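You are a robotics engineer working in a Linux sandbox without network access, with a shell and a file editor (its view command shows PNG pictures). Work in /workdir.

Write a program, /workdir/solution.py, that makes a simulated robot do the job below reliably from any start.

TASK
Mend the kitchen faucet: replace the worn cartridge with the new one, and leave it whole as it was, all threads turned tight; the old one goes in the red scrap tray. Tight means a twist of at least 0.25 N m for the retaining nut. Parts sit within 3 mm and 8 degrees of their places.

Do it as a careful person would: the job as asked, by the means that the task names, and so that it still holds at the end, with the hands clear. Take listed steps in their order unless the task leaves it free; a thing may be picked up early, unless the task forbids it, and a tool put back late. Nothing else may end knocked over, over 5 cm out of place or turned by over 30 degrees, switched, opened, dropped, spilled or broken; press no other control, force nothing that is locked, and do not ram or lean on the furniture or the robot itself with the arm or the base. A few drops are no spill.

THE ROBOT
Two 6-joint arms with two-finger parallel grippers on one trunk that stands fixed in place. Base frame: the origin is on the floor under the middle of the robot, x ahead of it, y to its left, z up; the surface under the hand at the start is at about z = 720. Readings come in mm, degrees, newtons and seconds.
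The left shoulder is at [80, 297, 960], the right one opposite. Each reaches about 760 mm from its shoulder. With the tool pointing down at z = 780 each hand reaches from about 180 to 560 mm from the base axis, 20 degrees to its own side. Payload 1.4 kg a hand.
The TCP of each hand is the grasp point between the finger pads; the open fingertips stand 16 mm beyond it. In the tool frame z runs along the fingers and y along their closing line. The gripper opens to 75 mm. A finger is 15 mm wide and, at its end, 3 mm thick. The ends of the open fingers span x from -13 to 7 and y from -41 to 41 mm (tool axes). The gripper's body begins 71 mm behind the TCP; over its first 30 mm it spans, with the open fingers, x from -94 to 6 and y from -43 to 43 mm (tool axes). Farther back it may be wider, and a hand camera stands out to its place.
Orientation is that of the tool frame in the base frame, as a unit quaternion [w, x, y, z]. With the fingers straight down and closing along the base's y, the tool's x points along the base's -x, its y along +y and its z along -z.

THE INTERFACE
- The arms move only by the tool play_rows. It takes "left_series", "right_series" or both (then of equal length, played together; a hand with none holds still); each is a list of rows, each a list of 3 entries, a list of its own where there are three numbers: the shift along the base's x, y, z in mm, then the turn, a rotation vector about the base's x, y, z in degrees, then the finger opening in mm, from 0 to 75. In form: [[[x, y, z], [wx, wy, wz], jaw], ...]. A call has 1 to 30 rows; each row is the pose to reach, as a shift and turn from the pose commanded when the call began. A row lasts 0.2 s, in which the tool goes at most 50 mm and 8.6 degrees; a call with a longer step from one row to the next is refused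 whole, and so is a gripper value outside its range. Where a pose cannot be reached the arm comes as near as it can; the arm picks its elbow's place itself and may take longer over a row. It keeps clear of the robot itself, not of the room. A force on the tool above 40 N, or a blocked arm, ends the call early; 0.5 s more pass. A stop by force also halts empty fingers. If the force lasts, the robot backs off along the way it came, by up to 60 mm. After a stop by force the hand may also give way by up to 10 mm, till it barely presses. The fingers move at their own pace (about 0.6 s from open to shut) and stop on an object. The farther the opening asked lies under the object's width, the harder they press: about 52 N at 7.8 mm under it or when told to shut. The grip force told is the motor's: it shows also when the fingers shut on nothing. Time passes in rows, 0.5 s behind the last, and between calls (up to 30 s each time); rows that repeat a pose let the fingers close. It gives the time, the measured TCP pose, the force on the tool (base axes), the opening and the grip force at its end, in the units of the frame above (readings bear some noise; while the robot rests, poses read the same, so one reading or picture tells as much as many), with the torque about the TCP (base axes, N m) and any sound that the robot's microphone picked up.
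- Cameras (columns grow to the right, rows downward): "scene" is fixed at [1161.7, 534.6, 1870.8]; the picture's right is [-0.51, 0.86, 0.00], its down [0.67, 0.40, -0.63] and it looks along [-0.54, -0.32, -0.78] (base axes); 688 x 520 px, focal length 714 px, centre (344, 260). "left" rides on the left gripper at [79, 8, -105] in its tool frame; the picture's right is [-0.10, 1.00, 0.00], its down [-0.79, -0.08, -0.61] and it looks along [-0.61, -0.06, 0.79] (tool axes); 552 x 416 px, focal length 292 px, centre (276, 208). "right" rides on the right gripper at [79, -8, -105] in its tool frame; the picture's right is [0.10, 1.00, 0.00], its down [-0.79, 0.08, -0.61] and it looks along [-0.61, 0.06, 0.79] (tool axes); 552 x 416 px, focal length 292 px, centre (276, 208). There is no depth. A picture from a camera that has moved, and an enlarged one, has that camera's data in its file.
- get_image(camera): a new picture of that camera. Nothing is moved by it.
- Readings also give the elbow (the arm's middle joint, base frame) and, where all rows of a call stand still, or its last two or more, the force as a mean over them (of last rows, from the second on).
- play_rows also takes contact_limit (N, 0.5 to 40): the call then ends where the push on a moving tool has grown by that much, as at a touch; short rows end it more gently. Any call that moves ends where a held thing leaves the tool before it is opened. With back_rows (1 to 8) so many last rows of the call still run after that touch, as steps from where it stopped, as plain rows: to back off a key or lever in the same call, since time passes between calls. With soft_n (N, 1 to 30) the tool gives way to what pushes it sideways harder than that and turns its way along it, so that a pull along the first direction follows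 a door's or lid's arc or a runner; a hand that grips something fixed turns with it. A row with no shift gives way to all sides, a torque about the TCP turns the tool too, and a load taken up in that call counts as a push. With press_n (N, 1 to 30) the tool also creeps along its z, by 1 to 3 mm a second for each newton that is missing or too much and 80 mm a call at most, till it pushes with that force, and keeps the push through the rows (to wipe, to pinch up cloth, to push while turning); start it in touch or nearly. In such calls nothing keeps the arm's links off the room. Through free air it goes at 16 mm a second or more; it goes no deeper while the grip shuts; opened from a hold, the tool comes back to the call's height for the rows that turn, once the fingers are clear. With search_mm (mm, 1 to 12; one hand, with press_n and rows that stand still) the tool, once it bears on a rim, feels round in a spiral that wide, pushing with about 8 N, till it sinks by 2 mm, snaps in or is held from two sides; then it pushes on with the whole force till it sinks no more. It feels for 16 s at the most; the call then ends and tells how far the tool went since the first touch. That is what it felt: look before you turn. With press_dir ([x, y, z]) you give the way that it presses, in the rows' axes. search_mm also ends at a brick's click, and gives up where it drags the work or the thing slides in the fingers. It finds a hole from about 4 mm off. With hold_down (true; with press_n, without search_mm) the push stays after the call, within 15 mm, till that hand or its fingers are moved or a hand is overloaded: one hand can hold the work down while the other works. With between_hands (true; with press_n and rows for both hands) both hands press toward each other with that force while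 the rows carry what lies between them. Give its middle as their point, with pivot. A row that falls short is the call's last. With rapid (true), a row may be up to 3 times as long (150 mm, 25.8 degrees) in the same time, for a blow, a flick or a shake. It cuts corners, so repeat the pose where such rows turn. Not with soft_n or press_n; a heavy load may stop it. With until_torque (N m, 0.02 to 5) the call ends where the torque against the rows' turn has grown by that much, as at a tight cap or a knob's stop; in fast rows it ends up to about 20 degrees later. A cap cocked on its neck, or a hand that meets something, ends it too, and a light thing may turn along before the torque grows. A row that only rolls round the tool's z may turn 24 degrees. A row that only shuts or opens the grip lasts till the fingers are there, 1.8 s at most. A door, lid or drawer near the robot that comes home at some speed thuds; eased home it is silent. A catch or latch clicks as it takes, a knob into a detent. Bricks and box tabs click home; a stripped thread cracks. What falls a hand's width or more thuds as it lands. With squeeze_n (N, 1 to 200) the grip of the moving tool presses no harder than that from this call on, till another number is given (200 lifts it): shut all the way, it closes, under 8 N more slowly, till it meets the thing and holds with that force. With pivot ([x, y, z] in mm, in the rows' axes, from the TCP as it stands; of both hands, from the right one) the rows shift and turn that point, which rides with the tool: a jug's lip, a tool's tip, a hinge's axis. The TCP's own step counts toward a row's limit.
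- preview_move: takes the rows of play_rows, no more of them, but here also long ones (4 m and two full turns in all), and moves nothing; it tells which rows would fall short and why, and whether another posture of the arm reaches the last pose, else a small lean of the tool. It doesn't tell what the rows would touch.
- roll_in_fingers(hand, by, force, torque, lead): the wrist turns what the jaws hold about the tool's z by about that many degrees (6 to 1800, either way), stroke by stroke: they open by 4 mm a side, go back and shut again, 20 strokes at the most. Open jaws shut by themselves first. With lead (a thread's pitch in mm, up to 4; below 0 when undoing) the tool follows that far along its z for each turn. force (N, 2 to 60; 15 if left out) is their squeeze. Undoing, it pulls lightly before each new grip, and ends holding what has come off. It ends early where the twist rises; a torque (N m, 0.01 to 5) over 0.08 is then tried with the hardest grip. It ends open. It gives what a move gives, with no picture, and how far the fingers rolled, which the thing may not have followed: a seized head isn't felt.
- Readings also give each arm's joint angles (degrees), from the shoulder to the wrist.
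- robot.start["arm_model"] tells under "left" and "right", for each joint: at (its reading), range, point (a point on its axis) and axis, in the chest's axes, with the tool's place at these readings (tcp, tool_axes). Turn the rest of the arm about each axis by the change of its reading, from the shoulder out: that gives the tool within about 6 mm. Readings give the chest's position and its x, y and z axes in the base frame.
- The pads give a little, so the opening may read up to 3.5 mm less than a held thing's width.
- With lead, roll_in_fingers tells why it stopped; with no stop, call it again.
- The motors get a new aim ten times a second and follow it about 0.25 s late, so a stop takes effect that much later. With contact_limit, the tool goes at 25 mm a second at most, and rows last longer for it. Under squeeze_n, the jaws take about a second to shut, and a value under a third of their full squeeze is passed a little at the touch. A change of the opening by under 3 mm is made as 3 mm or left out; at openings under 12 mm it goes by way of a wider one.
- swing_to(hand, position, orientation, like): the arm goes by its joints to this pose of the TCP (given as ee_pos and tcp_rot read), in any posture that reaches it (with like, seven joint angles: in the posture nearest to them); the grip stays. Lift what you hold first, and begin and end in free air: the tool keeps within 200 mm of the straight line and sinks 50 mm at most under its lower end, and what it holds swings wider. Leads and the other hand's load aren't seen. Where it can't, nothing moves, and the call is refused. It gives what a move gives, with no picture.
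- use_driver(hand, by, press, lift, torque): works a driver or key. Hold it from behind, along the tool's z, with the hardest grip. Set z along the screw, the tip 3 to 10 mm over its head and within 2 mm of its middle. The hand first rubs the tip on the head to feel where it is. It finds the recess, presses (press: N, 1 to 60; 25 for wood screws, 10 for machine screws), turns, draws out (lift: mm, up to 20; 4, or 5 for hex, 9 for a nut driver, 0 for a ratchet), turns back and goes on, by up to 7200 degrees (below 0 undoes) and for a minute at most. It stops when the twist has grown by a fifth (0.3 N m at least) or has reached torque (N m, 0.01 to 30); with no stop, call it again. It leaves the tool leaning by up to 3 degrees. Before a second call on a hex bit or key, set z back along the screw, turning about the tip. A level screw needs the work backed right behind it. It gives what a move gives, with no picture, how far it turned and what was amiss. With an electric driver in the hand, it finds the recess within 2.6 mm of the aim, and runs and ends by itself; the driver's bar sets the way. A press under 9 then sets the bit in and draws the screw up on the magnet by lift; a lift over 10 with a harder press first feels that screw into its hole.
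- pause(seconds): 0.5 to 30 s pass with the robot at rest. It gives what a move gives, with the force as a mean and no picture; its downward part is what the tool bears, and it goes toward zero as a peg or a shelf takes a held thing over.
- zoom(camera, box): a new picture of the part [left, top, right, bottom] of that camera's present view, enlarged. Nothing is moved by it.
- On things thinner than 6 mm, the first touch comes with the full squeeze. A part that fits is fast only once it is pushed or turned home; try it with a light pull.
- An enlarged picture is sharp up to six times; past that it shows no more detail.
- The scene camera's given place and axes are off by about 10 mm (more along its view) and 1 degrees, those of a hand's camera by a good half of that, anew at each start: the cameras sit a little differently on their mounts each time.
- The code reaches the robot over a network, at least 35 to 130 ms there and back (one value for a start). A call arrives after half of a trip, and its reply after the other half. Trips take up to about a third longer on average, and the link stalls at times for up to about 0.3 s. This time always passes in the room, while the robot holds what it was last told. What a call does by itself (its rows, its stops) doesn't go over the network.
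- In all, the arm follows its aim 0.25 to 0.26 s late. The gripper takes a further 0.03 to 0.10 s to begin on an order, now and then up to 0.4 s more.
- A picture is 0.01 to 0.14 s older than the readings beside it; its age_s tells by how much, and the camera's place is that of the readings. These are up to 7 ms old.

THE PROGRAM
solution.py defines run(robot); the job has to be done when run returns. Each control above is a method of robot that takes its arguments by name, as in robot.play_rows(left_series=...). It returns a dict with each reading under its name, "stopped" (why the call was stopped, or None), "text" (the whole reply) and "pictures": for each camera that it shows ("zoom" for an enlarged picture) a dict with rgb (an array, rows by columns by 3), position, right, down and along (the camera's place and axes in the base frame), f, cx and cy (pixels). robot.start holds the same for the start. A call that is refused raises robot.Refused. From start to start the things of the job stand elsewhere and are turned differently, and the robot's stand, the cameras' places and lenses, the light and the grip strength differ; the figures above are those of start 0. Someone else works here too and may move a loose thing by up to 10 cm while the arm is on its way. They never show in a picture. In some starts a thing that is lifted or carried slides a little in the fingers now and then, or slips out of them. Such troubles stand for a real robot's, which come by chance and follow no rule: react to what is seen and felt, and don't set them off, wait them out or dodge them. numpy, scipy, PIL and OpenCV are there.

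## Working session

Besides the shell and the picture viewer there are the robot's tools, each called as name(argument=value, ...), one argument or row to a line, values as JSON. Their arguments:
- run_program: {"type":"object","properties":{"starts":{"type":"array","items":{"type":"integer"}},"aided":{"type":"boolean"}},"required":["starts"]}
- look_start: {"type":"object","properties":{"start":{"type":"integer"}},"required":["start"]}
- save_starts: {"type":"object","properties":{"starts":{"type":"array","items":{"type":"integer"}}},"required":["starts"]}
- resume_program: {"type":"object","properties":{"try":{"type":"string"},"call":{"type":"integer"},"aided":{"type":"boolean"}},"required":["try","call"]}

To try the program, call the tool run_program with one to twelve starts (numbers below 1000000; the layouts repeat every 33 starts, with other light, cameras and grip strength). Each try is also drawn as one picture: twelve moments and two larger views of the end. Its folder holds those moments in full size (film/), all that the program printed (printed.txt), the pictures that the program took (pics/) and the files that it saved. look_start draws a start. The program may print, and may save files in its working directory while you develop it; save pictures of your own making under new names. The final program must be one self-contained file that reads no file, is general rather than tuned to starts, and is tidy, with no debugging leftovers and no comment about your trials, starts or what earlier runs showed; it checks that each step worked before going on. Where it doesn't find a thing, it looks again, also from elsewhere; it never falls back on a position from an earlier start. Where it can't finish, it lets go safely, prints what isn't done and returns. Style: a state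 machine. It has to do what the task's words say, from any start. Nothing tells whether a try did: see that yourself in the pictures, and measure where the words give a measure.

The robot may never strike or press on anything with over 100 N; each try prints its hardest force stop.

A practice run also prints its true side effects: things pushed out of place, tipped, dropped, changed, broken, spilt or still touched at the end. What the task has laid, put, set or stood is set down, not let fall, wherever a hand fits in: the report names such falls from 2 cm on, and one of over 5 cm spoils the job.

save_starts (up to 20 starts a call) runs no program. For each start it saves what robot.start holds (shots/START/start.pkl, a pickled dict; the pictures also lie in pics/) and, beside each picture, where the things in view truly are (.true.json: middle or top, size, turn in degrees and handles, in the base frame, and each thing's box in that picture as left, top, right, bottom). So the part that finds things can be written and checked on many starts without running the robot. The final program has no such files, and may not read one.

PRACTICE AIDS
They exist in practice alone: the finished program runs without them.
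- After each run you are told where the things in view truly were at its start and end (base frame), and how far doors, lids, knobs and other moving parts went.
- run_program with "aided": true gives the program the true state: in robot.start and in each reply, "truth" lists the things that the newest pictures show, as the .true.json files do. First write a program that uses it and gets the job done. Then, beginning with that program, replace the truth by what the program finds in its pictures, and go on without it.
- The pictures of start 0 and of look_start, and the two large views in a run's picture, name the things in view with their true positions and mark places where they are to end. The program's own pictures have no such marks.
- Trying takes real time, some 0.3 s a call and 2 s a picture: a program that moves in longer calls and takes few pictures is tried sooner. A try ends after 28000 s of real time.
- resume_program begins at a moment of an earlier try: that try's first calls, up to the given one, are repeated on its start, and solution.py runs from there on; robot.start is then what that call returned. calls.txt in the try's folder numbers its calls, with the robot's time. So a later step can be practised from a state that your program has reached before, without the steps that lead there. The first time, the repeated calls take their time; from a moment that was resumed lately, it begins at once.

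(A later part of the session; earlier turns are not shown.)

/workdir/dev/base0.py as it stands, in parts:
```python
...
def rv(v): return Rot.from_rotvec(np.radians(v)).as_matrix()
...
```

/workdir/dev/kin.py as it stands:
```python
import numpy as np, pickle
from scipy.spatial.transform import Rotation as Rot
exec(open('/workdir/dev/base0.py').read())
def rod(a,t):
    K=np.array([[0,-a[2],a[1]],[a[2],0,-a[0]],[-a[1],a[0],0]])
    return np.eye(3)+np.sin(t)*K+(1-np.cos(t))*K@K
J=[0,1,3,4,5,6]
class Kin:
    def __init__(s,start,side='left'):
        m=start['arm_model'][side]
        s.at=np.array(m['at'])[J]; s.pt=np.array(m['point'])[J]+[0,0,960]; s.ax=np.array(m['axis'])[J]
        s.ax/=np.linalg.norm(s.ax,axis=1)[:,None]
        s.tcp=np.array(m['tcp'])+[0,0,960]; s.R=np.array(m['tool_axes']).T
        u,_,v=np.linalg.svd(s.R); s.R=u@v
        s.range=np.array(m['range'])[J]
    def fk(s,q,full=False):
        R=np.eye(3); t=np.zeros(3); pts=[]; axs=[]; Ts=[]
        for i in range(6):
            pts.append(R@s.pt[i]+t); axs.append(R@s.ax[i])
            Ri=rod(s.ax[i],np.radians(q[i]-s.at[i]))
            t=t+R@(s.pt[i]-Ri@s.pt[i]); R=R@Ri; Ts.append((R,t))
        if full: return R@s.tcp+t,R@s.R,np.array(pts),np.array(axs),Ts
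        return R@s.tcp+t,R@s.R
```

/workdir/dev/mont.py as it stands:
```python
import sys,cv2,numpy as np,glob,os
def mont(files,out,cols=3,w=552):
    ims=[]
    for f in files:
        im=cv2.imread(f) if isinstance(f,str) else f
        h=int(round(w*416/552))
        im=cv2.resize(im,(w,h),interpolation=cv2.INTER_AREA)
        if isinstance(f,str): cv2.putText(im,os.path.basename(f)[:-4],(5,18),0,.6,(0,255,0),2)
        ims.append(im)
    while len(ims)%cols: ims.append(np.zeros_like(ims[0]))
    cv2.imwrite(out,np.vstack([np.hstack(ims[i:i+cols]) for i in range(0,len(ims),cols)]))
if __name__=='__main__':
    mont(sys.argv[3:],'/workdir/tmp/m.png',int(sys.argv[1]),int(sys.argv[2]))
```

run_program(
  starts=[0],
  aided=true,
)

```text
start 0: the program ran to its end; ended at 34 s after 39 calls; force stops 0; side effects: none; picture: runs/004_start0/film.png
truly, at the start (base frame, mm): new cartridge middle [425.0, 233.0, 760.0], turned 15.0 degrees; dome cover middle [480.0, 120.0, 817.0], turned 180.0 degrees; lever handle middle [480.0, 156.0, 857.0], turned 180.0 degrees; red scrap tray top [330.0, -30.0, 724.0], turned 177.0 degrees; scrap tray middle [330.0, -30.0, 737.0], turned 177.0 degrees; faucet leaflet middle [632.0, -142.0, 853.0], turned 173.0 degrees
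truly, at the end (base frame, mm): new cartridge middle [425.0, 233.0, 760.0], turned 15.0 degrees; dome cover middle [480.0, 120.0, 817.0], turned 180.0 degrees; lever handle middle [480.0, 156.0, 857.0], turned 180.0 degrees; red scrap tray top [330.0, -30.0, 724.0], turned 177.0 degrees; scrap tray middle [330.0, -30.0, 737.0], turned 177.0 degrees; short edge trim middle [707.0, 125.0, 740.0], turned -90.0 degrees; long edge trim middle [759.0, 125.0, 740.0], turned -90.0 degrees; faucet leaflet middle [632.0, -142.0, 853.0], turned 173.0 degrees; tee spacer middle [815.0, 170.0, 745.0], turned 180.0 degrees; tee spacer middle [815.0, 225.0, 745.0], turned 180.0 degrees; tee spacer middle [815.0, 115.0, 745.0], turned 180.0 degrees
go t 2.2 p [439.4 148.2 931.2] err [-0.6 -1.8  1.2] [-0.06 -0.34  0.55] F [-1.6, 0.0, -0.6] M [-0.03, -0.01, 0.01] gap 75.0 0.0 q [21.6, 42.9, 0.0, 56.7, 80.1, 90.0, 2.1] None []
go t 3.6 p [447.3 129.1 919.3] err [-2.7 -0.9 -0.7] [-0.02  0.45 -0.02] F [2.5, -0.7, 0.5] M [-0.01, -0.03, -0.03] gap 75.0 0.0 q [23.6, 35.8, 0.0, 70.4, 64.2, 90.4, 3.5] None []
go t 5.8 p [449.3 118.6 930.6] err [-0.7 -1.4  0.6] [-0.55 -0.11 -0.41] F [-1.6, 0.7, -1.0] M [-0.02, 0.01, 0.02] gap 75.0 0.1 q [23.5, 36.5, 0.0, 66.5, 69.4, 96.4, 42.7] None []
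go t 9.2 p [458.2 149.9 918.6] err [-1.8 -0.1 -1.4] [0.13 0.13 0.28] F [1.7, -0.2, 0.5] M [0.03, 0.03, 0.02] gap 75.0 0.1 q [21.9, 36.1, 0.0, 69.9, 66.3, 84.0, -37.4] None []
go t 11.4 p [480.4 160.5 921.2] err [0.4 0.5 1.2] [ 0.14 -0.13  0.24] F [-1.7, 0.8, -1.0] M [0.0, 0.0, -0.01] gap 75.0 0.1 q [20.2, 40.2, 0.0, 62.3, 75.6, 80.3, -79.4] None []
go t 17.4 p [479.7  89.3 919.1] err [-0.3 -0.7 -0.9] [-0.28  0.01 -0.11] F [-0.5, 0.3, -0.2] M [0.03, 0.01, 0.0] gap 75.0 0.1 q [24.8, 48.7, 0.0, 48.1, 83.9, 99.8, 94.7] None []
go t 21.2 p [420.7 161.7 899.4] err [ 0.7  1.7 -0.6] [0.29 0.19 0.45] F [1.6, -0.8, -0.3] M [0.01, -0.01, 0.0] gap 75.0 0.1 q [20.8, 49.4, 0.0, 55.3, 85.7, 90.0, 1.3] None []
go t 22.8 p [398.8 160.2 919.2] err [-1.2  0.2 -0.8] [ 0.03  0.55 -0.36] F [2.5, -0.2, 0.1] M [0.01, -0.02, -0.01] gap 75.0 0.1 q [22.3, 22.6, 0.0, 90.5, 57.5, 90.2, 2.0] None []
go t 24.7 p [378.6 250.6 901.4] err [-1.4  0.6  1.4] [0.13 0.02 0.32] F [-0.4, 0.0, -1.4] M [0.02, -0.03, 0.01] gap 75.0 0.0 q [7.0, 6.9, 0.0, 114.8, 43.3, 76.7, -41.0] None []
go t 27.1 p [410.5 147.2 961.9] err [ -9.5  27.2 -18.1] [ -2.98  -6.07 -10.34] F [-1.8, -0.1, 0.0] M [-0.02, -0.04, 0.01] gap 75.0 0.1 q [21.0, 39.8, 0.0, 55.8, 87.6, 86.9, 10.3] None []
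go t 29.1 p [338.4 147.4 911.1] err [-11.6  27.4 -18.9] [  2.51  -5.74 -10.28] F [0.7, -1.8, 0.1] M [-0.01, -0.01, -0.03] gap 75.0 0.2 q [32.4, 0.3, 0.0, 121.0, 35.9, 101.9, 19.1] None []
go t 31.3 p [416.3  71.8 910.9] err [-13.7  31.8 -19.1] [  6.01  -2.9  -12.6 ] F [-2.2, 2.3, -2.2] M [-0.17, -0.28, -0.36] gap 75.0 0.1 q [33.6, 35.4, 0.0, 72.7, 67.1, 105.4, 60.0] None []
go t 34.1 p [430.2 176.4 911.4] err [ -9.8  26.4 -18.6] [ -2.96  -5.54 -10.07] F [-0.1, -0.1, 0.7] M [-0.06, -0.01, 0.02] gap 75.0 0.1 q [19.1, 31.4, 0.0, 79.2, 63.3, 88.5, -11.0] None []
```

```bash
cd /workdir; python3 dev/mont.py 4 480 $(ls runs/004*/pics/*zoom.png | tail -12)
```

```text
(no output)
```

View /workdir/tmp/m.png

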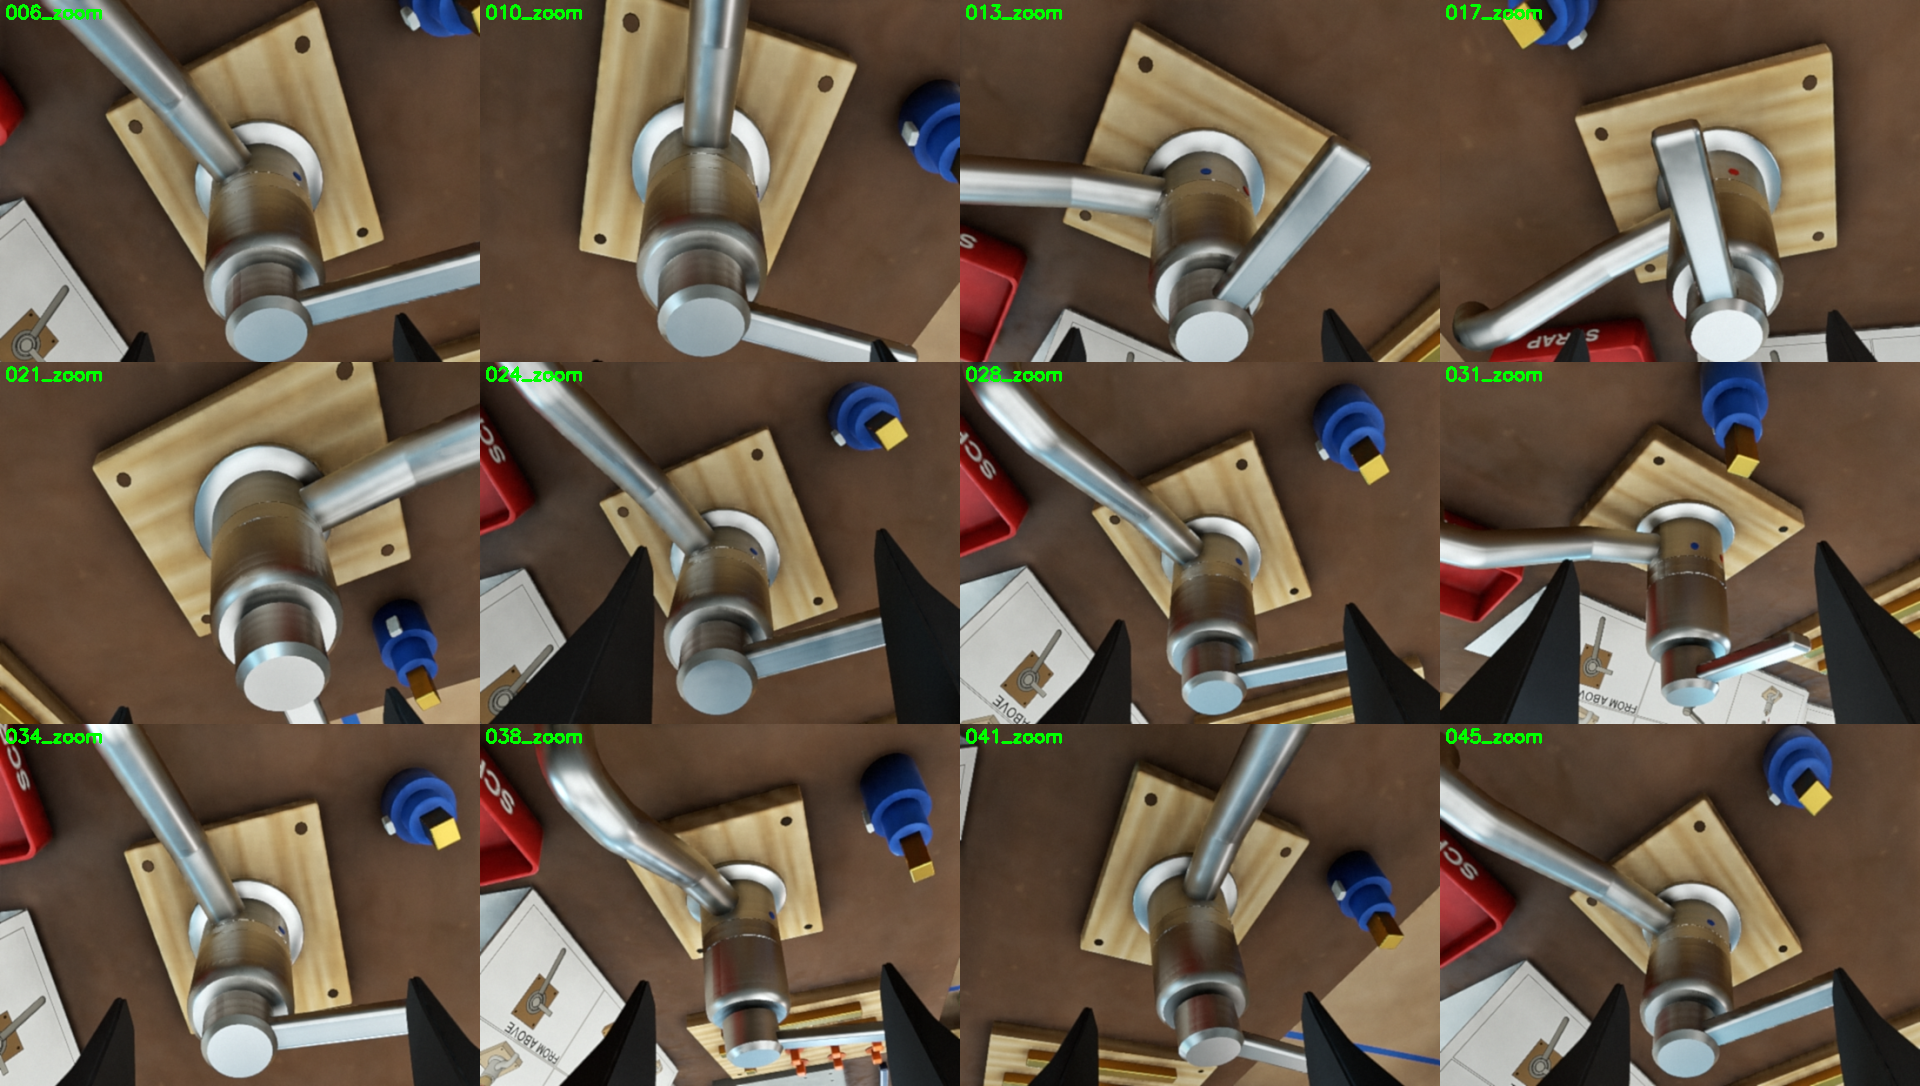

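```bash
cd /workdir; cat > dev/vis0.py <<'E'
import cv2, json
def cam_of(c):
    return np.array(c['position'],float), np.array([c['right'],c['down'],c['along']],float).T
def orth(R):
    u,_,v=np.linalg.svd(R); return u@v
def proj(c,P,pose=None):
    o,C=pose or cam_of(c)
    d=(np.asarray(P,float)-o)@C
    return d[...,:2]/d[...,2:]*c['f']+[c['cx'],c['cy']]
def back(c,u,z,pose=None):
    o,C=pose or cam_of(c)
    u=np.asarray(u,float)
    d=np.concatenate([(u-[c['cx'],c['cy']])/c['f'],np.ones(u.shape[:-1]+(1,))],-1)@C.T
    return o+d*((z-o[2])/d[...,2:])
def loadpic(f):
    c=json.load(open(f[:-4]+'.json')); c['rgb']=cv2.imread(f)[:,:,::-1].copy()
    for k in ('position','right','down','along'): c[k]=np.array(c[k])
    return c
def rectify(c,x,y,z,half,res,pose=None):
    g=np.arange(-half,half,res)+res/2
    X,Y=np.meshgrid(x-g,y-g,indexing='ij')
    u=proj(c,np.stack([X,Y,np.full_like(X,z)],-1),pose)-0.5
    return cv2.remap(c['rgb'],u[...,0].astype('f4'),u[...,1].astype('f4'),cv2.INTER_LINEAR)
E
cat > tmp/g.py <<'E'
exec(open('/workdir/dev/kin.py').read()); exec(open('/workdir/dev/vis0.py').read())
import glob,sys; sys.path.insert(0,'dev'); from mont import mont
c=loadpic('runs/001_start0/pics/008_zoom.png')
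print(back(c,[[44.5,467.5],[492.5,352.5]],735))
c=loadpic('runs/001_start0/pics/007_zoom.png')
cv2.imwrite('tmp/a.png',rectify(c,480,120,735,130,.3)[:,:,::-1])
ims=[rectify(loadpic(f),480,120,735,100,.4)[:,:,::-1] for f in sorted(glob.glob('runs/004*/pics/*zoom.png'))]
ims=[cv2.imread('tmp/a.png')]+ims+[ims[0]]
ims=[cv2.resize(i,(400,400)) for i in ims]
cv2.imwrite('tmp/m.png',np.vstack([np.hstack(ims[i:i+5]) for i in (0,5,10)]))
E
python3 tmp/g.py
```

```text
[[556.11  58.46 735.  ]
 [446.65 157.02 735.  ]]
```

View /workdir/tmp/m.png

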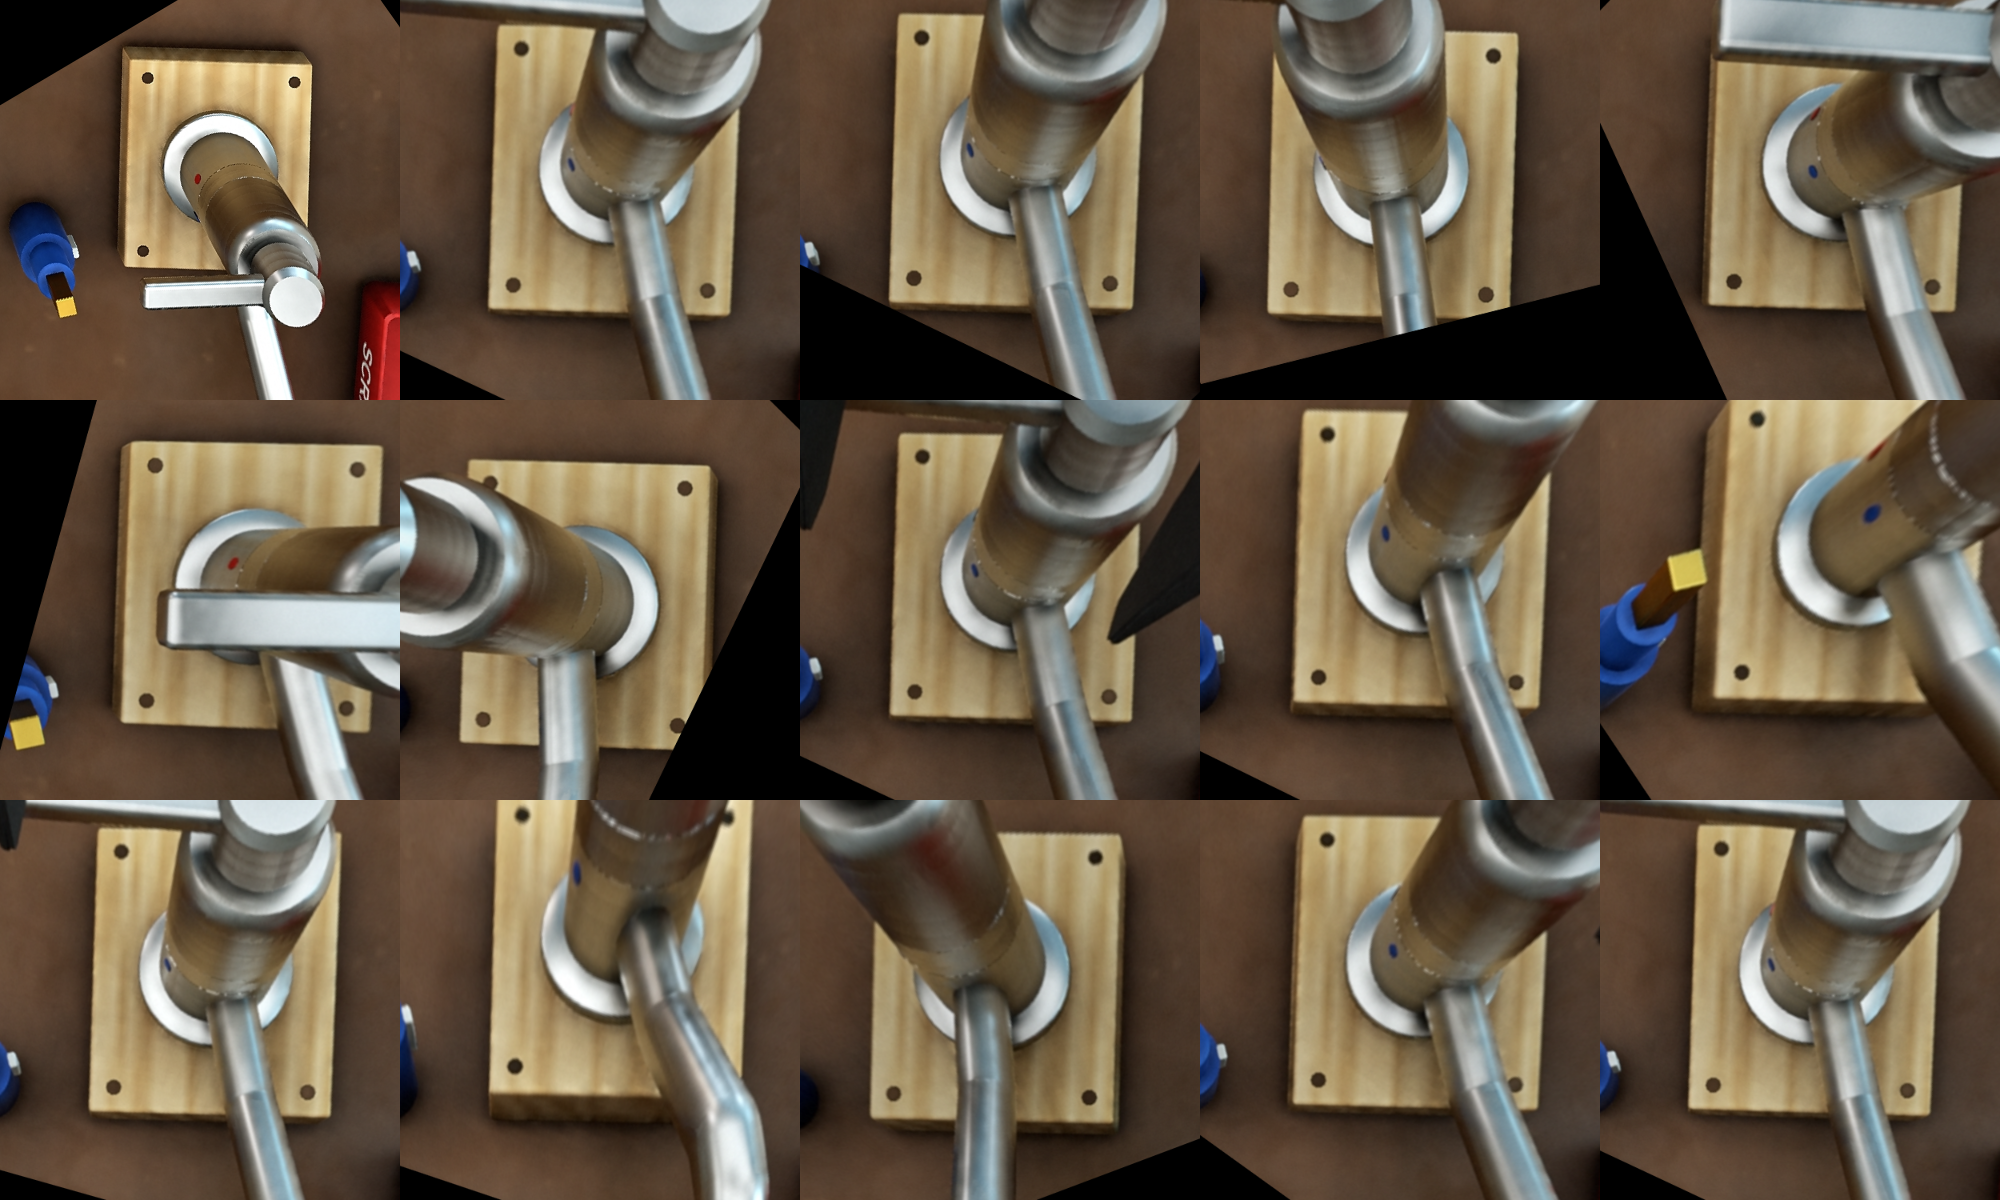

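```bash
cd /workdir; cat > dev/ba.py <<'E'
exec(open('/workdir/dev/kin.py').read()); exec(open('/workdir/dev/vis0.py').read())
import glob,sys; sys.path.insert(0,'/workdir/dev'); from mont import mont
from scipy.optimize import least_squares
from scipy import ndimage as ndi
HOLES=np.array([[i*58,j*48,0] for i in (-1,1) for j in (-1,1)],float)
def holes(c,F,pose=None,half=115,res=.4):
    im=rectify(c,F[0],F[1],F[2],half,res,pose).astype(np.float32)
    g=np.log(im[...,0]+im[...,1]+8)
    valid=ndi.binary_erosion(im.sum(2)>0,iterations=2)
    n=int(7/res); yy,xx=np.mgrid[-n:n+1,-n:n+1]*res; rr=np.hypot(yy,xx)
    inner=cv2.dilate(g,(rr<2.0).astype(np.uint8))
    ring=cv2.erode(g,((rr>5.2)&(rr<6.5)).astype(np.uint8))
    s=cv2.GaussianBlur(ring-inner,(0,0),1.5)
    pk=np.argwhere((s==ndi.maximum_filter(s,15))&(s>0.25)&valid)
    out=[]
    for i,j in pk:
        if min(i,j)<n+3 or max(i,j)>=g.shape[0]-n-3: continue
        L=im[...,0]+im[...,1]
        for it in range(2):
            P=L[i-n:i+n+1,j-n:j+n+1]
            hi=np.median(P[(rr>5.2)&(rr<6.5)]); lo=np.median(P[rr<2])
            w=np.clip(((hi-P)/(hi-lo)-.3)/.4,0,1)*(rr<5.5)
            di,dj=(w*yy).sum()/w.sum()/res,(w*xx).sum()/w.sum()/res
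            ci,cj=i+di,j+dj; i,j=int(round(ci)),int(round(cj))
        rad=np.sqrt(w.sum()/np.pi)*res
        out.append((F[0]+half-(ci+.5)*res,F[1]+half-(cj+.5)*res,F[2],rad,s[i,j]))
    return np.array(out)
def hole_obs(c,F,pose=None):
    h=holes(c,F,pose); o=[]
    for v in h:
        d=np.linalg.norm(HOLES+F-v[:3],axis=1); k=d.argmin()
        if d[k]<32 and 2.8<v[3]<4.6: o.append((k,proj(c,v[:3],pose),v[3]))
    return o
E
cat > tmp/g.py <<'E'
exec(open('/workdir/dev/ba.py').read())
st=pickle.load(open('shots/0/start.pkl','rb')); K=Kin(st)
d=pickle.load(open('runs/004_start0/data.pkl','rb'))
F=np.array([480,120,735.])
views=[]
for r,r2,r3 in d:
    c=r2['pictures']['left']; z=r3['pictures']['zoom']
    o=hole_obs(z,F)
    print([(k,round(rad,2)) for k,u,rad in o], z['position']-c['position'],z['f'])
    views.append(dict(c=c,z=z,q=np.array(r['left_joint angles'])[J],holes=[(k,(u-[z['cx'],z['cy']])/z['f']) for k,u,rad in o]))
for r,r2 in pickle.load(open('runs/003_start0/data.pkl','rb')):
    c=r2['pictures']['left']
    o=hole_obs(c,F)
    views.append(dict(c=c,z=c,q=np.array(r['left_joint angles'])[J],holes=[(k,(u-[c['cx'],c['cy']])/c['f']) for k,u,rad in o]))
sift=cv2.SIFT_create(2000,contrastThreshold=0.02,enable_precise_upscale=True)
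for v in views:
    g=cv2.cvtColor(v['c']['rgb'],cv2.COLOR_RGB2GRAY)
    m=(ndi.maximum_filter(cv2.GaussianBlur(g,(0,0),2),3)>60).astype(np.uint8); m[345:]=0
    kp,de=sift.detectAndCompute(g,m)
    v['u']=(np.array([k.pt for k in kp])+.5-[276,208])/v['c']['f']; v['de']=de
pairs=[]
bf=cv2.BFMatcher()
for i in range(len(views)):
    for j in range(i):
        a,b=views[i],views[j]
        ms=[m for m,n in bf.knnMatch(a['de'],b['de'],2) if m.distance<.7*n.distance]
        if len(ms)<15: continue
        ua=np.array([a['u'][m.queryIdx] for m in ms]); ub=np.array([b['u'][m.trainIdx] for m in ms])
        k=np.linalg.norm(ua-ub,axis=1)>.005
        if k.sum()<15: continue
        pairs.append((i,j,ua[k],ub[k]))
print(len(pairs),sum(len(p[2]) for p in pairs))
pickle.dump((views,pairs),open('tmp/v0.pkl','wb'))
E
python3 tmp/g.py
cat > tmp/g2.py <<'E'
exec(open('/workdir/dev/ba.py').read())
views,pairs=pickle.load(open('tmp/v0.pkl','rb'))
F=np.array([480,120,735.])
N=len(views)
P0=[(cam_of(v['c'])[0],orth(cam_of(v['c'])[1])) for v in views]
def poses(x): return [(P0[i][0]+x[6*i:6*i+3],rv(x[6*i+3:6*i+6])@P0[i][1]) for i in range(N)]
h1=lambda u:np.c_[u,np.ones(len(u))]
def res(x,split=False):
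    P=poses(x); a=[];b=[]
    H=HOLES*[1,1+x[-1]/48,1]+F
    for v,(o,C) in zip(views,P):
        for k,u in v['holes']:
            d=(H[k]-o)@C; a+=list((d[:2]/d[2]-u)*292/.1)
    for i,j,ua,ub in pairs:
        da=h1(ua)@P[i][1].T; db=h1(ub)@P[j][1].T; t=P[i][0]-P[j][0]
        if np.linalg.norm(P0[i][0]-P0[j][0])<15: continue
        na=np.cross(t,da); nb=np.cross(t,db)
        e=(na*db).sum(1)/np.sqrt((((na@P[j][1])[:,:2])**2).sum(1)+(((nb@P[i][1])[:,:2])**2).sum(1))
        b.append(e*292/.4)
    b=np.concatenate(b)
    if split: return np.array(a),b
    return np.r_[a,b,x/30]
x=np.zeros(6*N+1)
for fs in (30,5,1):
    s=least_squares(res,x,loss='cauchy' if fs<10 else 'soft_l1',f_scale=fs,max_nfev=25); x=s.x
    a,b=res(x,True); print(np.std(a)*.1,np.median(abs(b))*.4,x[-1])
P=poses(x)
for i,v in enumerate(views): print(i,v['q'],x[6*i:6*i+6],len(v['holes']))
pickle.dump(P,open('tmp/P0.pkl','wb'))
E
time python3 tmp/g2.py
```

```text
[(np.int64(3), np.float64(3.65)), (np.int64(1), np.float64(3.77)), (np.int64(0), np.float64(3.85))] [0.  0.1 0. ] 530.9
[(np.int64(3), np.float64(3.75)), (np.int64(1), np.float64(3.83)), (np.int64(0), np.float64(3.92))] [0.  0.1 0. ] 560.2
[(np.int64(2), np.float64(3.72)), (np.int64(1), np.float64(3.87)), (np.int64(0), np.float64(3.93))] [0. 0. 0.] 607.8
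[(np.int64(1), np.float64(3.83)), (np.int64(0), np.float64(3.93))] [0. 0. 0.] 552.6
[(np.int64(3), np.float64(3.88)), (np.int64(2), np.float64(3.91)), (np.int64(1), np.float64(3.8)), (np.int64(0), np.float64(3.86))] [0.  0.  0.1] 555.1
[(np.int64(2), np.float64(3.8)), (np.int64(1), np.float64(3.83))] [0. 0. 0.] 581.7
[(np.int64(3), np.float64(3.59)), (np.int64(1), np.float64(3.7)), (np.int64(0), np.float64(3.9))] [0. 0. 0.] 519.5
[(np.int64(3), np.float64(3.61)), (np.int64(1), np.float64(3.79)), (np.int64(0), np.float64(3.88))] [0. 0. 0.] 500.3
[(np.int64(2), np.float64(3.89)), (np.int64(1), np.float64(3.81))] [0. 0. 0.] 552.6
[(np.int64(3), np.float64(3.63)), (np.int64(1), np.float64(3.75)), (np.int64(0), np.float64(3.86))] [0. 0. 0.] 639.8
[(np.int64(1), np.float64(3.84))] [0. 0. 0.] 528.5
[(np.int64(2), np.float64(3.49)), (np.int64(1), np.float64(3.77)), (np.int64(0), np.float64(3.8))] [ 0.   0.  -0.1] 478.6
[(np.int64(3), np.float64(3.57)), (np.int64(1), np.float64(3.75)), (np.int64(0), np.float64(3.91))] [0. 0. 0.] 476.7
288 17902
9.290379443926742 5.073972394310591 6.41508713612046
8.759410023857914 2.114273116252435 3.144020789127494
8.927954308512398 2.100293790970466 2.3037198754501444
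0 [21.6 42.9 56.7 80.1 90.   2.1] [-23.55  54.61 -21.52  -9.75  -1.65   0.49] 3
1 [23.6 35.8 70.4 64.2 90.4  3.5] [-9.53 55.47 -4.82 -8.23  0.99 -1.74] 3
2 [23.5 36.5 66.5 69.4 96.4 42.7] [  2.24  99.81 -31.58 -20.6    1.77  -3.74] 3
3 [ 21.9  36.1  69.9  66.3  84.  -37.4] [-26.04  48.62 -11.    -6.62  -0.32   0.43] 2
4 [ 20.2  40.2  62.3  75.6  80.3 -79.4] [-18.31  68.45 -49.66 -11.88  -0.69   0.39] 4
5 [24.8 48.7 48.1 83.9 99.8 94.7] [-29.38 156.99 -56.25 -33.74  -8.85  -6.37] 2
6 [20.8 49.4 55.3 85.7 90.   1.3] [-22.87  46.76  -6.5   -7.46  -1.3    0.83] 3
7 [22.3 22.6 90.5 57.5 90.2  2. ] [-19.7   33.02  27.94  -2.07   1.51  -0.32] 3
8 [  7.    6.9 114.8  43.3  76.7 -41. ] [-38.95  75.43 143.91   7.2    4.29  -1.75] 2
9 [21.  39.8 55.8 87.6 86.9 10.3] [-24.72  78.72 -40.19 -13.36  -2.29   0.  ] 3
10 [ 32.4   0.3 121.   35.9 101.9  19.1] [-37.92  -8.72  91.91   9.56   2.65   1.88] 1
11 [ 33.6  35.4  72.7  67.1 105.4  60. ] [ 34.7  166.03  -2.77 -28.07   8.73 -12.61] 3
12 [ 19.1  31.4  79.2  63.3  88.5 -11. ] [-17.49  36.65  14.25  -3.53   0.97  -0.06] 3
13 [21.6 43.1 56.9 80.1 89.9  1.7] [-24.39  54.15 -19.96  -9.34  -1.49   0.58] 3
14 [21.8 55.5 36.6 87.  89.9 21.6] [-29.91  73.5  -29.11 -15.07  -2.87   0.25] 3
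15 [23.6 42.4 59.6 68.6 90.5  3.8] [-23.14  56.89 -11.69  -9.76  -0.52  -0.17] 2
16 [24.1 22.3 94.1 34.2 91.9  3.7] [ 3.46 46.76 26.11 -2.75  2.82 -4.43] 1
17 [ 24.7  42.3  59.3  70.1  84.4 -34.5] [-30.21  54.53 -15.63  -8.08  -0.93   1.06] 1
18 [ 25.5  42.1  59.9  75.5  80.7 -73.7] [ -7.88  80.1  -56.08 -14.32   0.21  -0.67] 2
19 [23.6 42.4 59.1 68.7 90.2  3.1] [-24.36  56.27 -13.34 -10.15  -0.71  -0.44] 2
20 [22.1 42.1 59.7 72.1 97.4 51.3] [ 11.56  87.65 -54.11 -23.33  -0.1   -3.82] 2
21 [21.8 41.6 60.7 77.9 99.8 91.6] [-25.   149.4  -73.4  -33.53  -8.78  -6.59] 2
22 [21.  49.  55.6 85.1 89.9  1.4] [-22.73  47.01  -6.83  -7.55  -1.42   0.89] 3
23 [ 16.6  21.8 100.7  47.8  89.6  -3.2] [-48.65  -4.81  83.69   5.79   2.69   2.18] 2
24 [  6.7  13.  112.7  39.8  76.8 -41.3] [-39.18  78.47 151.4    7.57   5.22  -1.37] 1
real	3m55.409s
user	4m8.758s
sys	0m0.559s
```

```bash
cd /workdir; python3 dev/mont.py 2 900 runs/004*/pics/{006,017,028,031}_zoom.png
```

```text
(no output)
```

View /workdir/tmp/m.png

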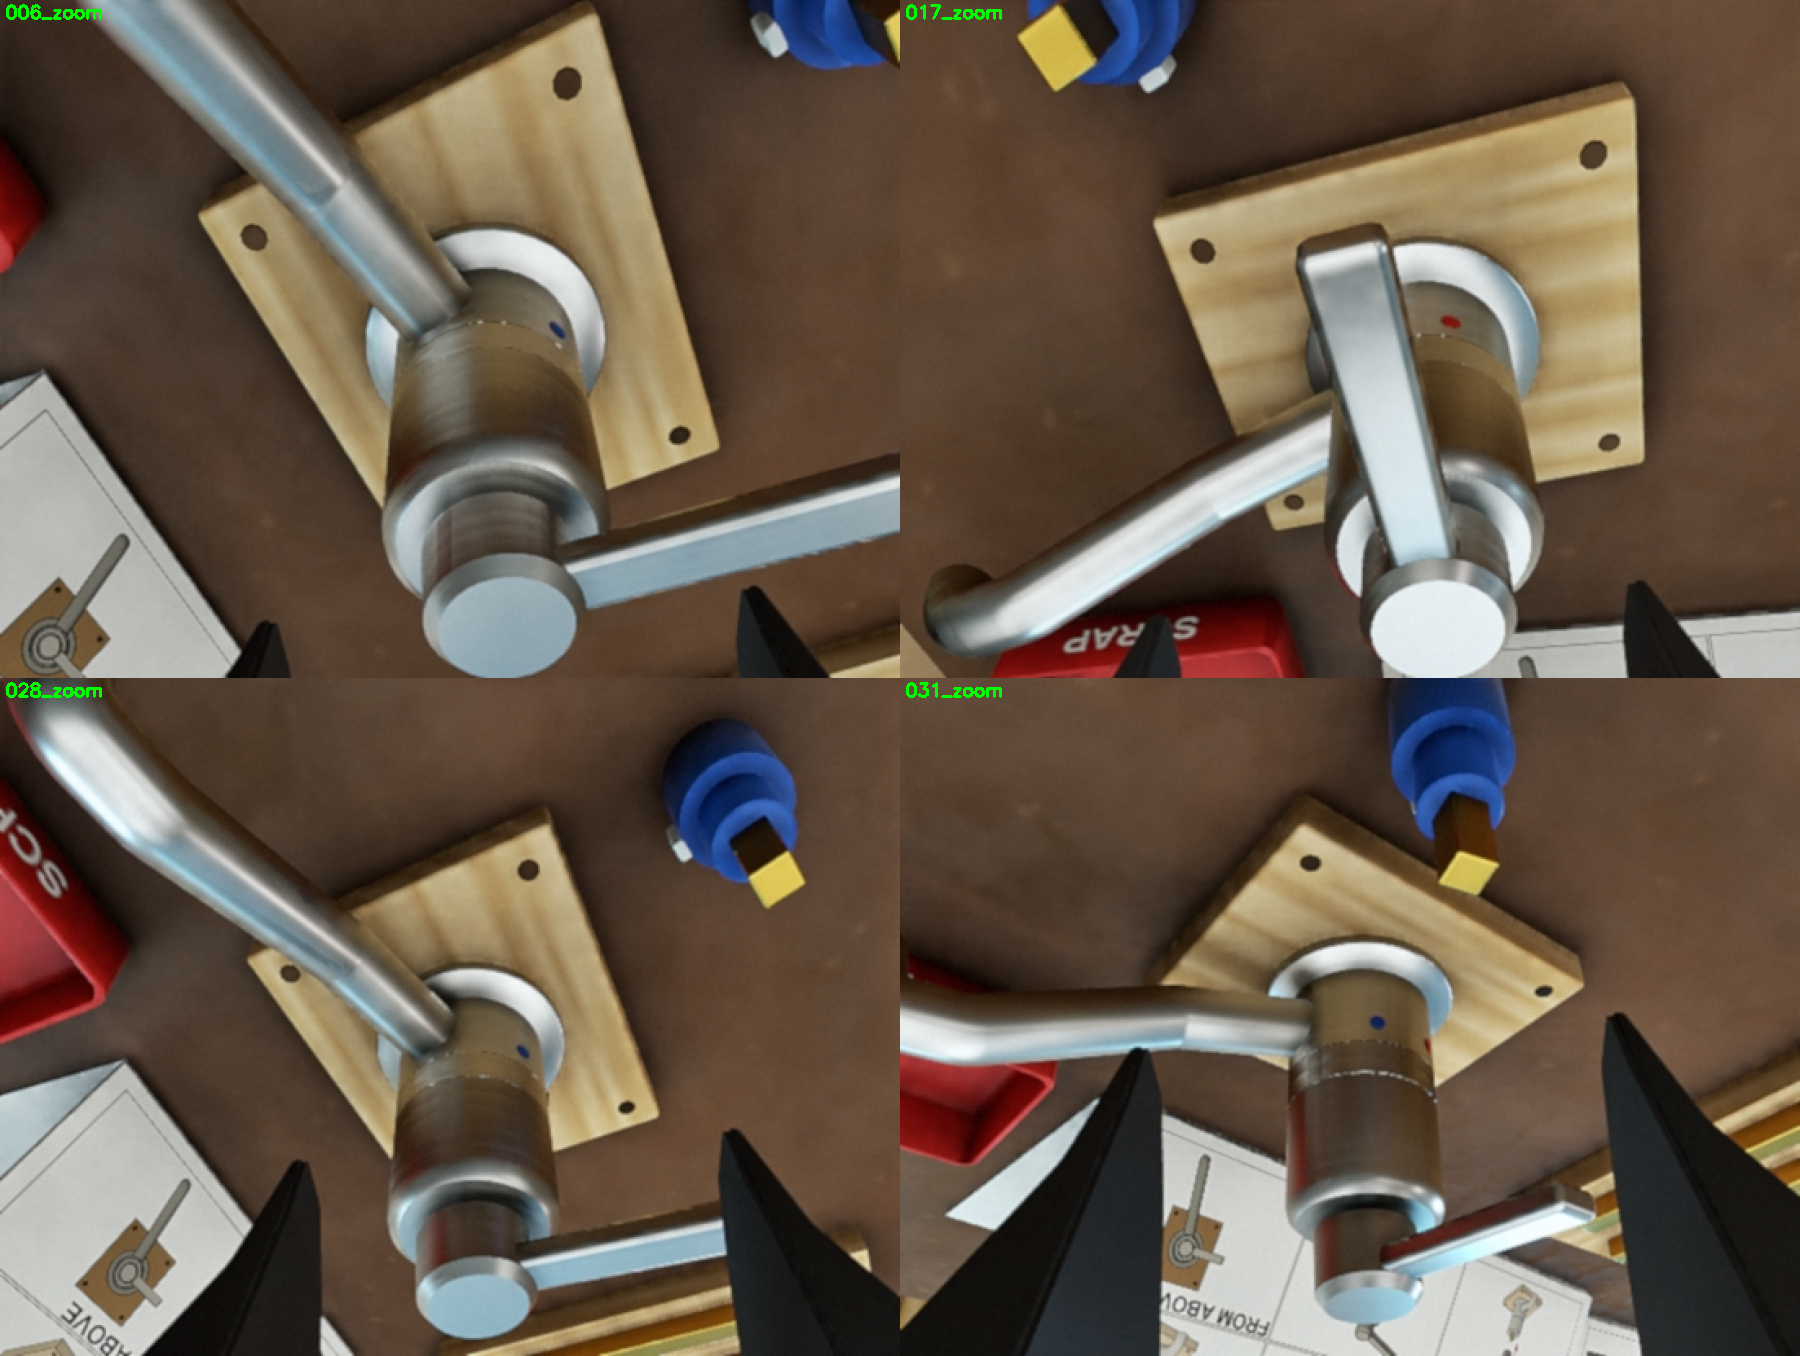

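```bash
cd /workdir; cat >> dev/ba.py <<'E'
def sample(img,u):
    u=(u-0.5).astype(np.float32)
    return cv2.remap(img,u[...,0],u[...,1],cv2.INTER_LINEAR,borderMode=cv2.BORDER_REPLICATE)
def woodness(rgb):
    r,g,b=np.moveaxis(rgb.astype(float),-1,0)+1
    return (r>95)&(g/r>.7)&(g/r<.97)&(b/g<.8)
def hole_obs(c,F,pose=None):
    h=holes(c,F,pose); good=[]
    a=np.arange(16)*np.pi/8
    for v in h:
        ring=sample(c['rgb'],proj(c,(v[:3]+6.5*np.c_[np.cos(a),np.sin(a),0*a])[None],pose))[0]
        if woodness(ring).mean()>.9 and 2.8<v[3]<4.8: good.append(v)
    best=[];bs=0
    for v in good:
        for k in range(4):
            t=v[:3]-HOLES[k]-F
            if np.linalg.norm(t)>50: continue
            m=[]
            for w in good:
                d=np.linalg.norm(HOLES+F+t-w[:3],axis=1)
                if d.min()<16: m.append((int(d.argmin()),proj(c,w[:3],pose),w[3]))
            sc=len(m)+1-np.linalg.norm(t)/60
            if sc>bs: best,bs=m,sc
    return best
def yellow_top(c,P):
    r,g,b=np.moveaxis(c['rgb'].astype(float),-1,0)+1
    m=(r>170)&(g/r>.75)&(b/g<.55)
    n,lab,st,ce=cv2.connectedComponentsWithStats(m.astype(np.uint8))
    u0=proj(c,P); sc=c['f']/np.linalg.norm(P-c['position'])
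    for i in range(1,n):
        x,y,w,h,A=st[i]
        if 60<A/sc**2<300 and A/(w*h)>.45 and max(w,h)/sc<26 and np.linalg.norm(ce[i]+.5-u0)/sc<30 and x>0 and y>0 and x+w<552 and y+h<416: return ce[i]+.5
def lever_top(c,P,pose=None,r=15):
    res=.4; im=rectify(c,P[0],P[1],P[2],50,res,pose).astype(np.float32).mean(2)
    im=cv2.GaussianBlur(im,(0,0),1); gy,gx=np.gradient(im)
    a=np.arange(48)*np.pi/24; best=None
    for rr in np.arange(12.5,17,.5):
        acc=0
        for t in a:
            g=np.clip(-(gx*np.cos(t)+gy*np.sin(t)),-3,6)
            acc=acc+ndi.shift(g,(-rr/res*np.sin(t),-rr/res*np.cos(t)),order=0)
        k=int(rr/res*1.5)|1
        sd=np.sqrt(np.maximum(cv2.blur(im*im,(k-10,k-10))-cv2.blur(im,(k-10,k-10))**2,0))
        acc=acc*(sd<8)
        i,j=np.unravel_index(acc.argmax(),acc.shape)
        if best is None or acc[i,j]>best[0]: best=(acc[i,j],i,j,rr)
    _,i,j,rr=best; Q=np.array([P[0]+50-(i+.5)*res,P[1]+50-(j+.5)*res,P[2]])
    for it in range(3):
        d=np.c_[np.cos(a),np.sin(a),0*a]; s=np.arange(-2,2.01,.1)
        v=sample(c['rgb'].astype('f4'),proj(c,Q+d[:,None]*(rr+s)[None,:,None],pose)).mean(2)
        g=-ndi.gaussian_filter1d(v,3,1,order=1); e=rr+s[g.argmax(1)]
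        ok=g.max(1)>.3*np.median(g.max(1))
        f=least_squares(lambda x:(d[:,:2]@x[:2]+x[2]-e)[ok],[0,0,rr],loss='cauchy',f_scale=.2)
        Q[:2]+=f.x[:2]; rr=f.x[2]
    return proj(c,Q,pose),rr,np.median(abs(f.fun))
E
cat > tmp/g.py <<'E'
exec(open('/workdir/dev/ba.py').read())
d=pickle.load(open('runs/004_start0/data.pkl','rb'))
F=np.array([480,120,735.])
views=[]
L=[(r,r2['pictures']['left'],r3['pictures']['zoom']) for r,r2,r3 in d]+[(r,r2['pictures']['left'],r2['pictures']['left']) for r,r2 in pickle.load(open('runs/003_start0/data.pkl','rb'))]
ims=[]
for r,c,z in L:
    N=lambda c,u:(u-[c['cx'],c['cy']])/c['f']
    o=[(k,N(z,u)) for k,u,_ in hole_obs(z,F)]
    y=yellow_top(z,np.array([425,233,800.]))
    if y is not None: o.append((4,N(z,y)))
    else:
        y=yellow_top(c,np.array([425,233,800.]))
        if y is not None: o.append((4,N(c,y)))
    u,rr,e=lever_top(z,np.array([480,120,873.]))
    if e<.15: o.append((5,N(z,u)))
    print([k for k,_ in o],round(rr,2),round(e,2))
    im=c['rgb'][:,:,::-1].copy()
    for k,u in o: cv2.circle(im,tuple(int(v) for v in u*c['f']+[276,208]),5,(0,255,0),1)
    ims.append(im)
    views.append(dict(c=c,z=z,q=np.array(r['left_joint angles'])[J],obs=o))
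pickle.dump(views,open('tmp/v0.pkl','wb'))
mont(ims,'tmp/m.png',5,400)
E
python3 tmp/g.py
```

```text
[3, 1, 0, 4] 15.01 0.3
[3, 1, 0] 15.86 0.25
[2, 1, 0, 4] 15.11 0.22
[1] 15.11 0.23
[3, 1, 4] 15.38 0.43
[1, 4] 14.59 0.25
[3, 1, 0, 4] 14.99 0.22
[3, 1, 4] 16.13 0.37
[3, 1, 4] 12.56 0.65
[3, 1, 0, 4] 14.99 0.29
[1, 4] 16.33 0.77
[1, 0, 4] 13.64 0.22
[3, 1, 4] 15.89 0.4
[3, 1, 0, 4] 15.44 0.25
[1, 0, 4] 14.78 0.15
[3, 0] 15.69 0.2
[3] 16.78 0.34
[0] 15.72 0.31
[2, 1, 0] 15.72 0.27
[3, 0] 15.62 0.19
[1, 4] 14.98 0.19
[1, 4, 5] 14.91 0.1
[3, 1, 0, 4] 15.61 0.2
[3, 1, 4] 13.66 0.93
[3, 1, 4] 14.74 0.4
```

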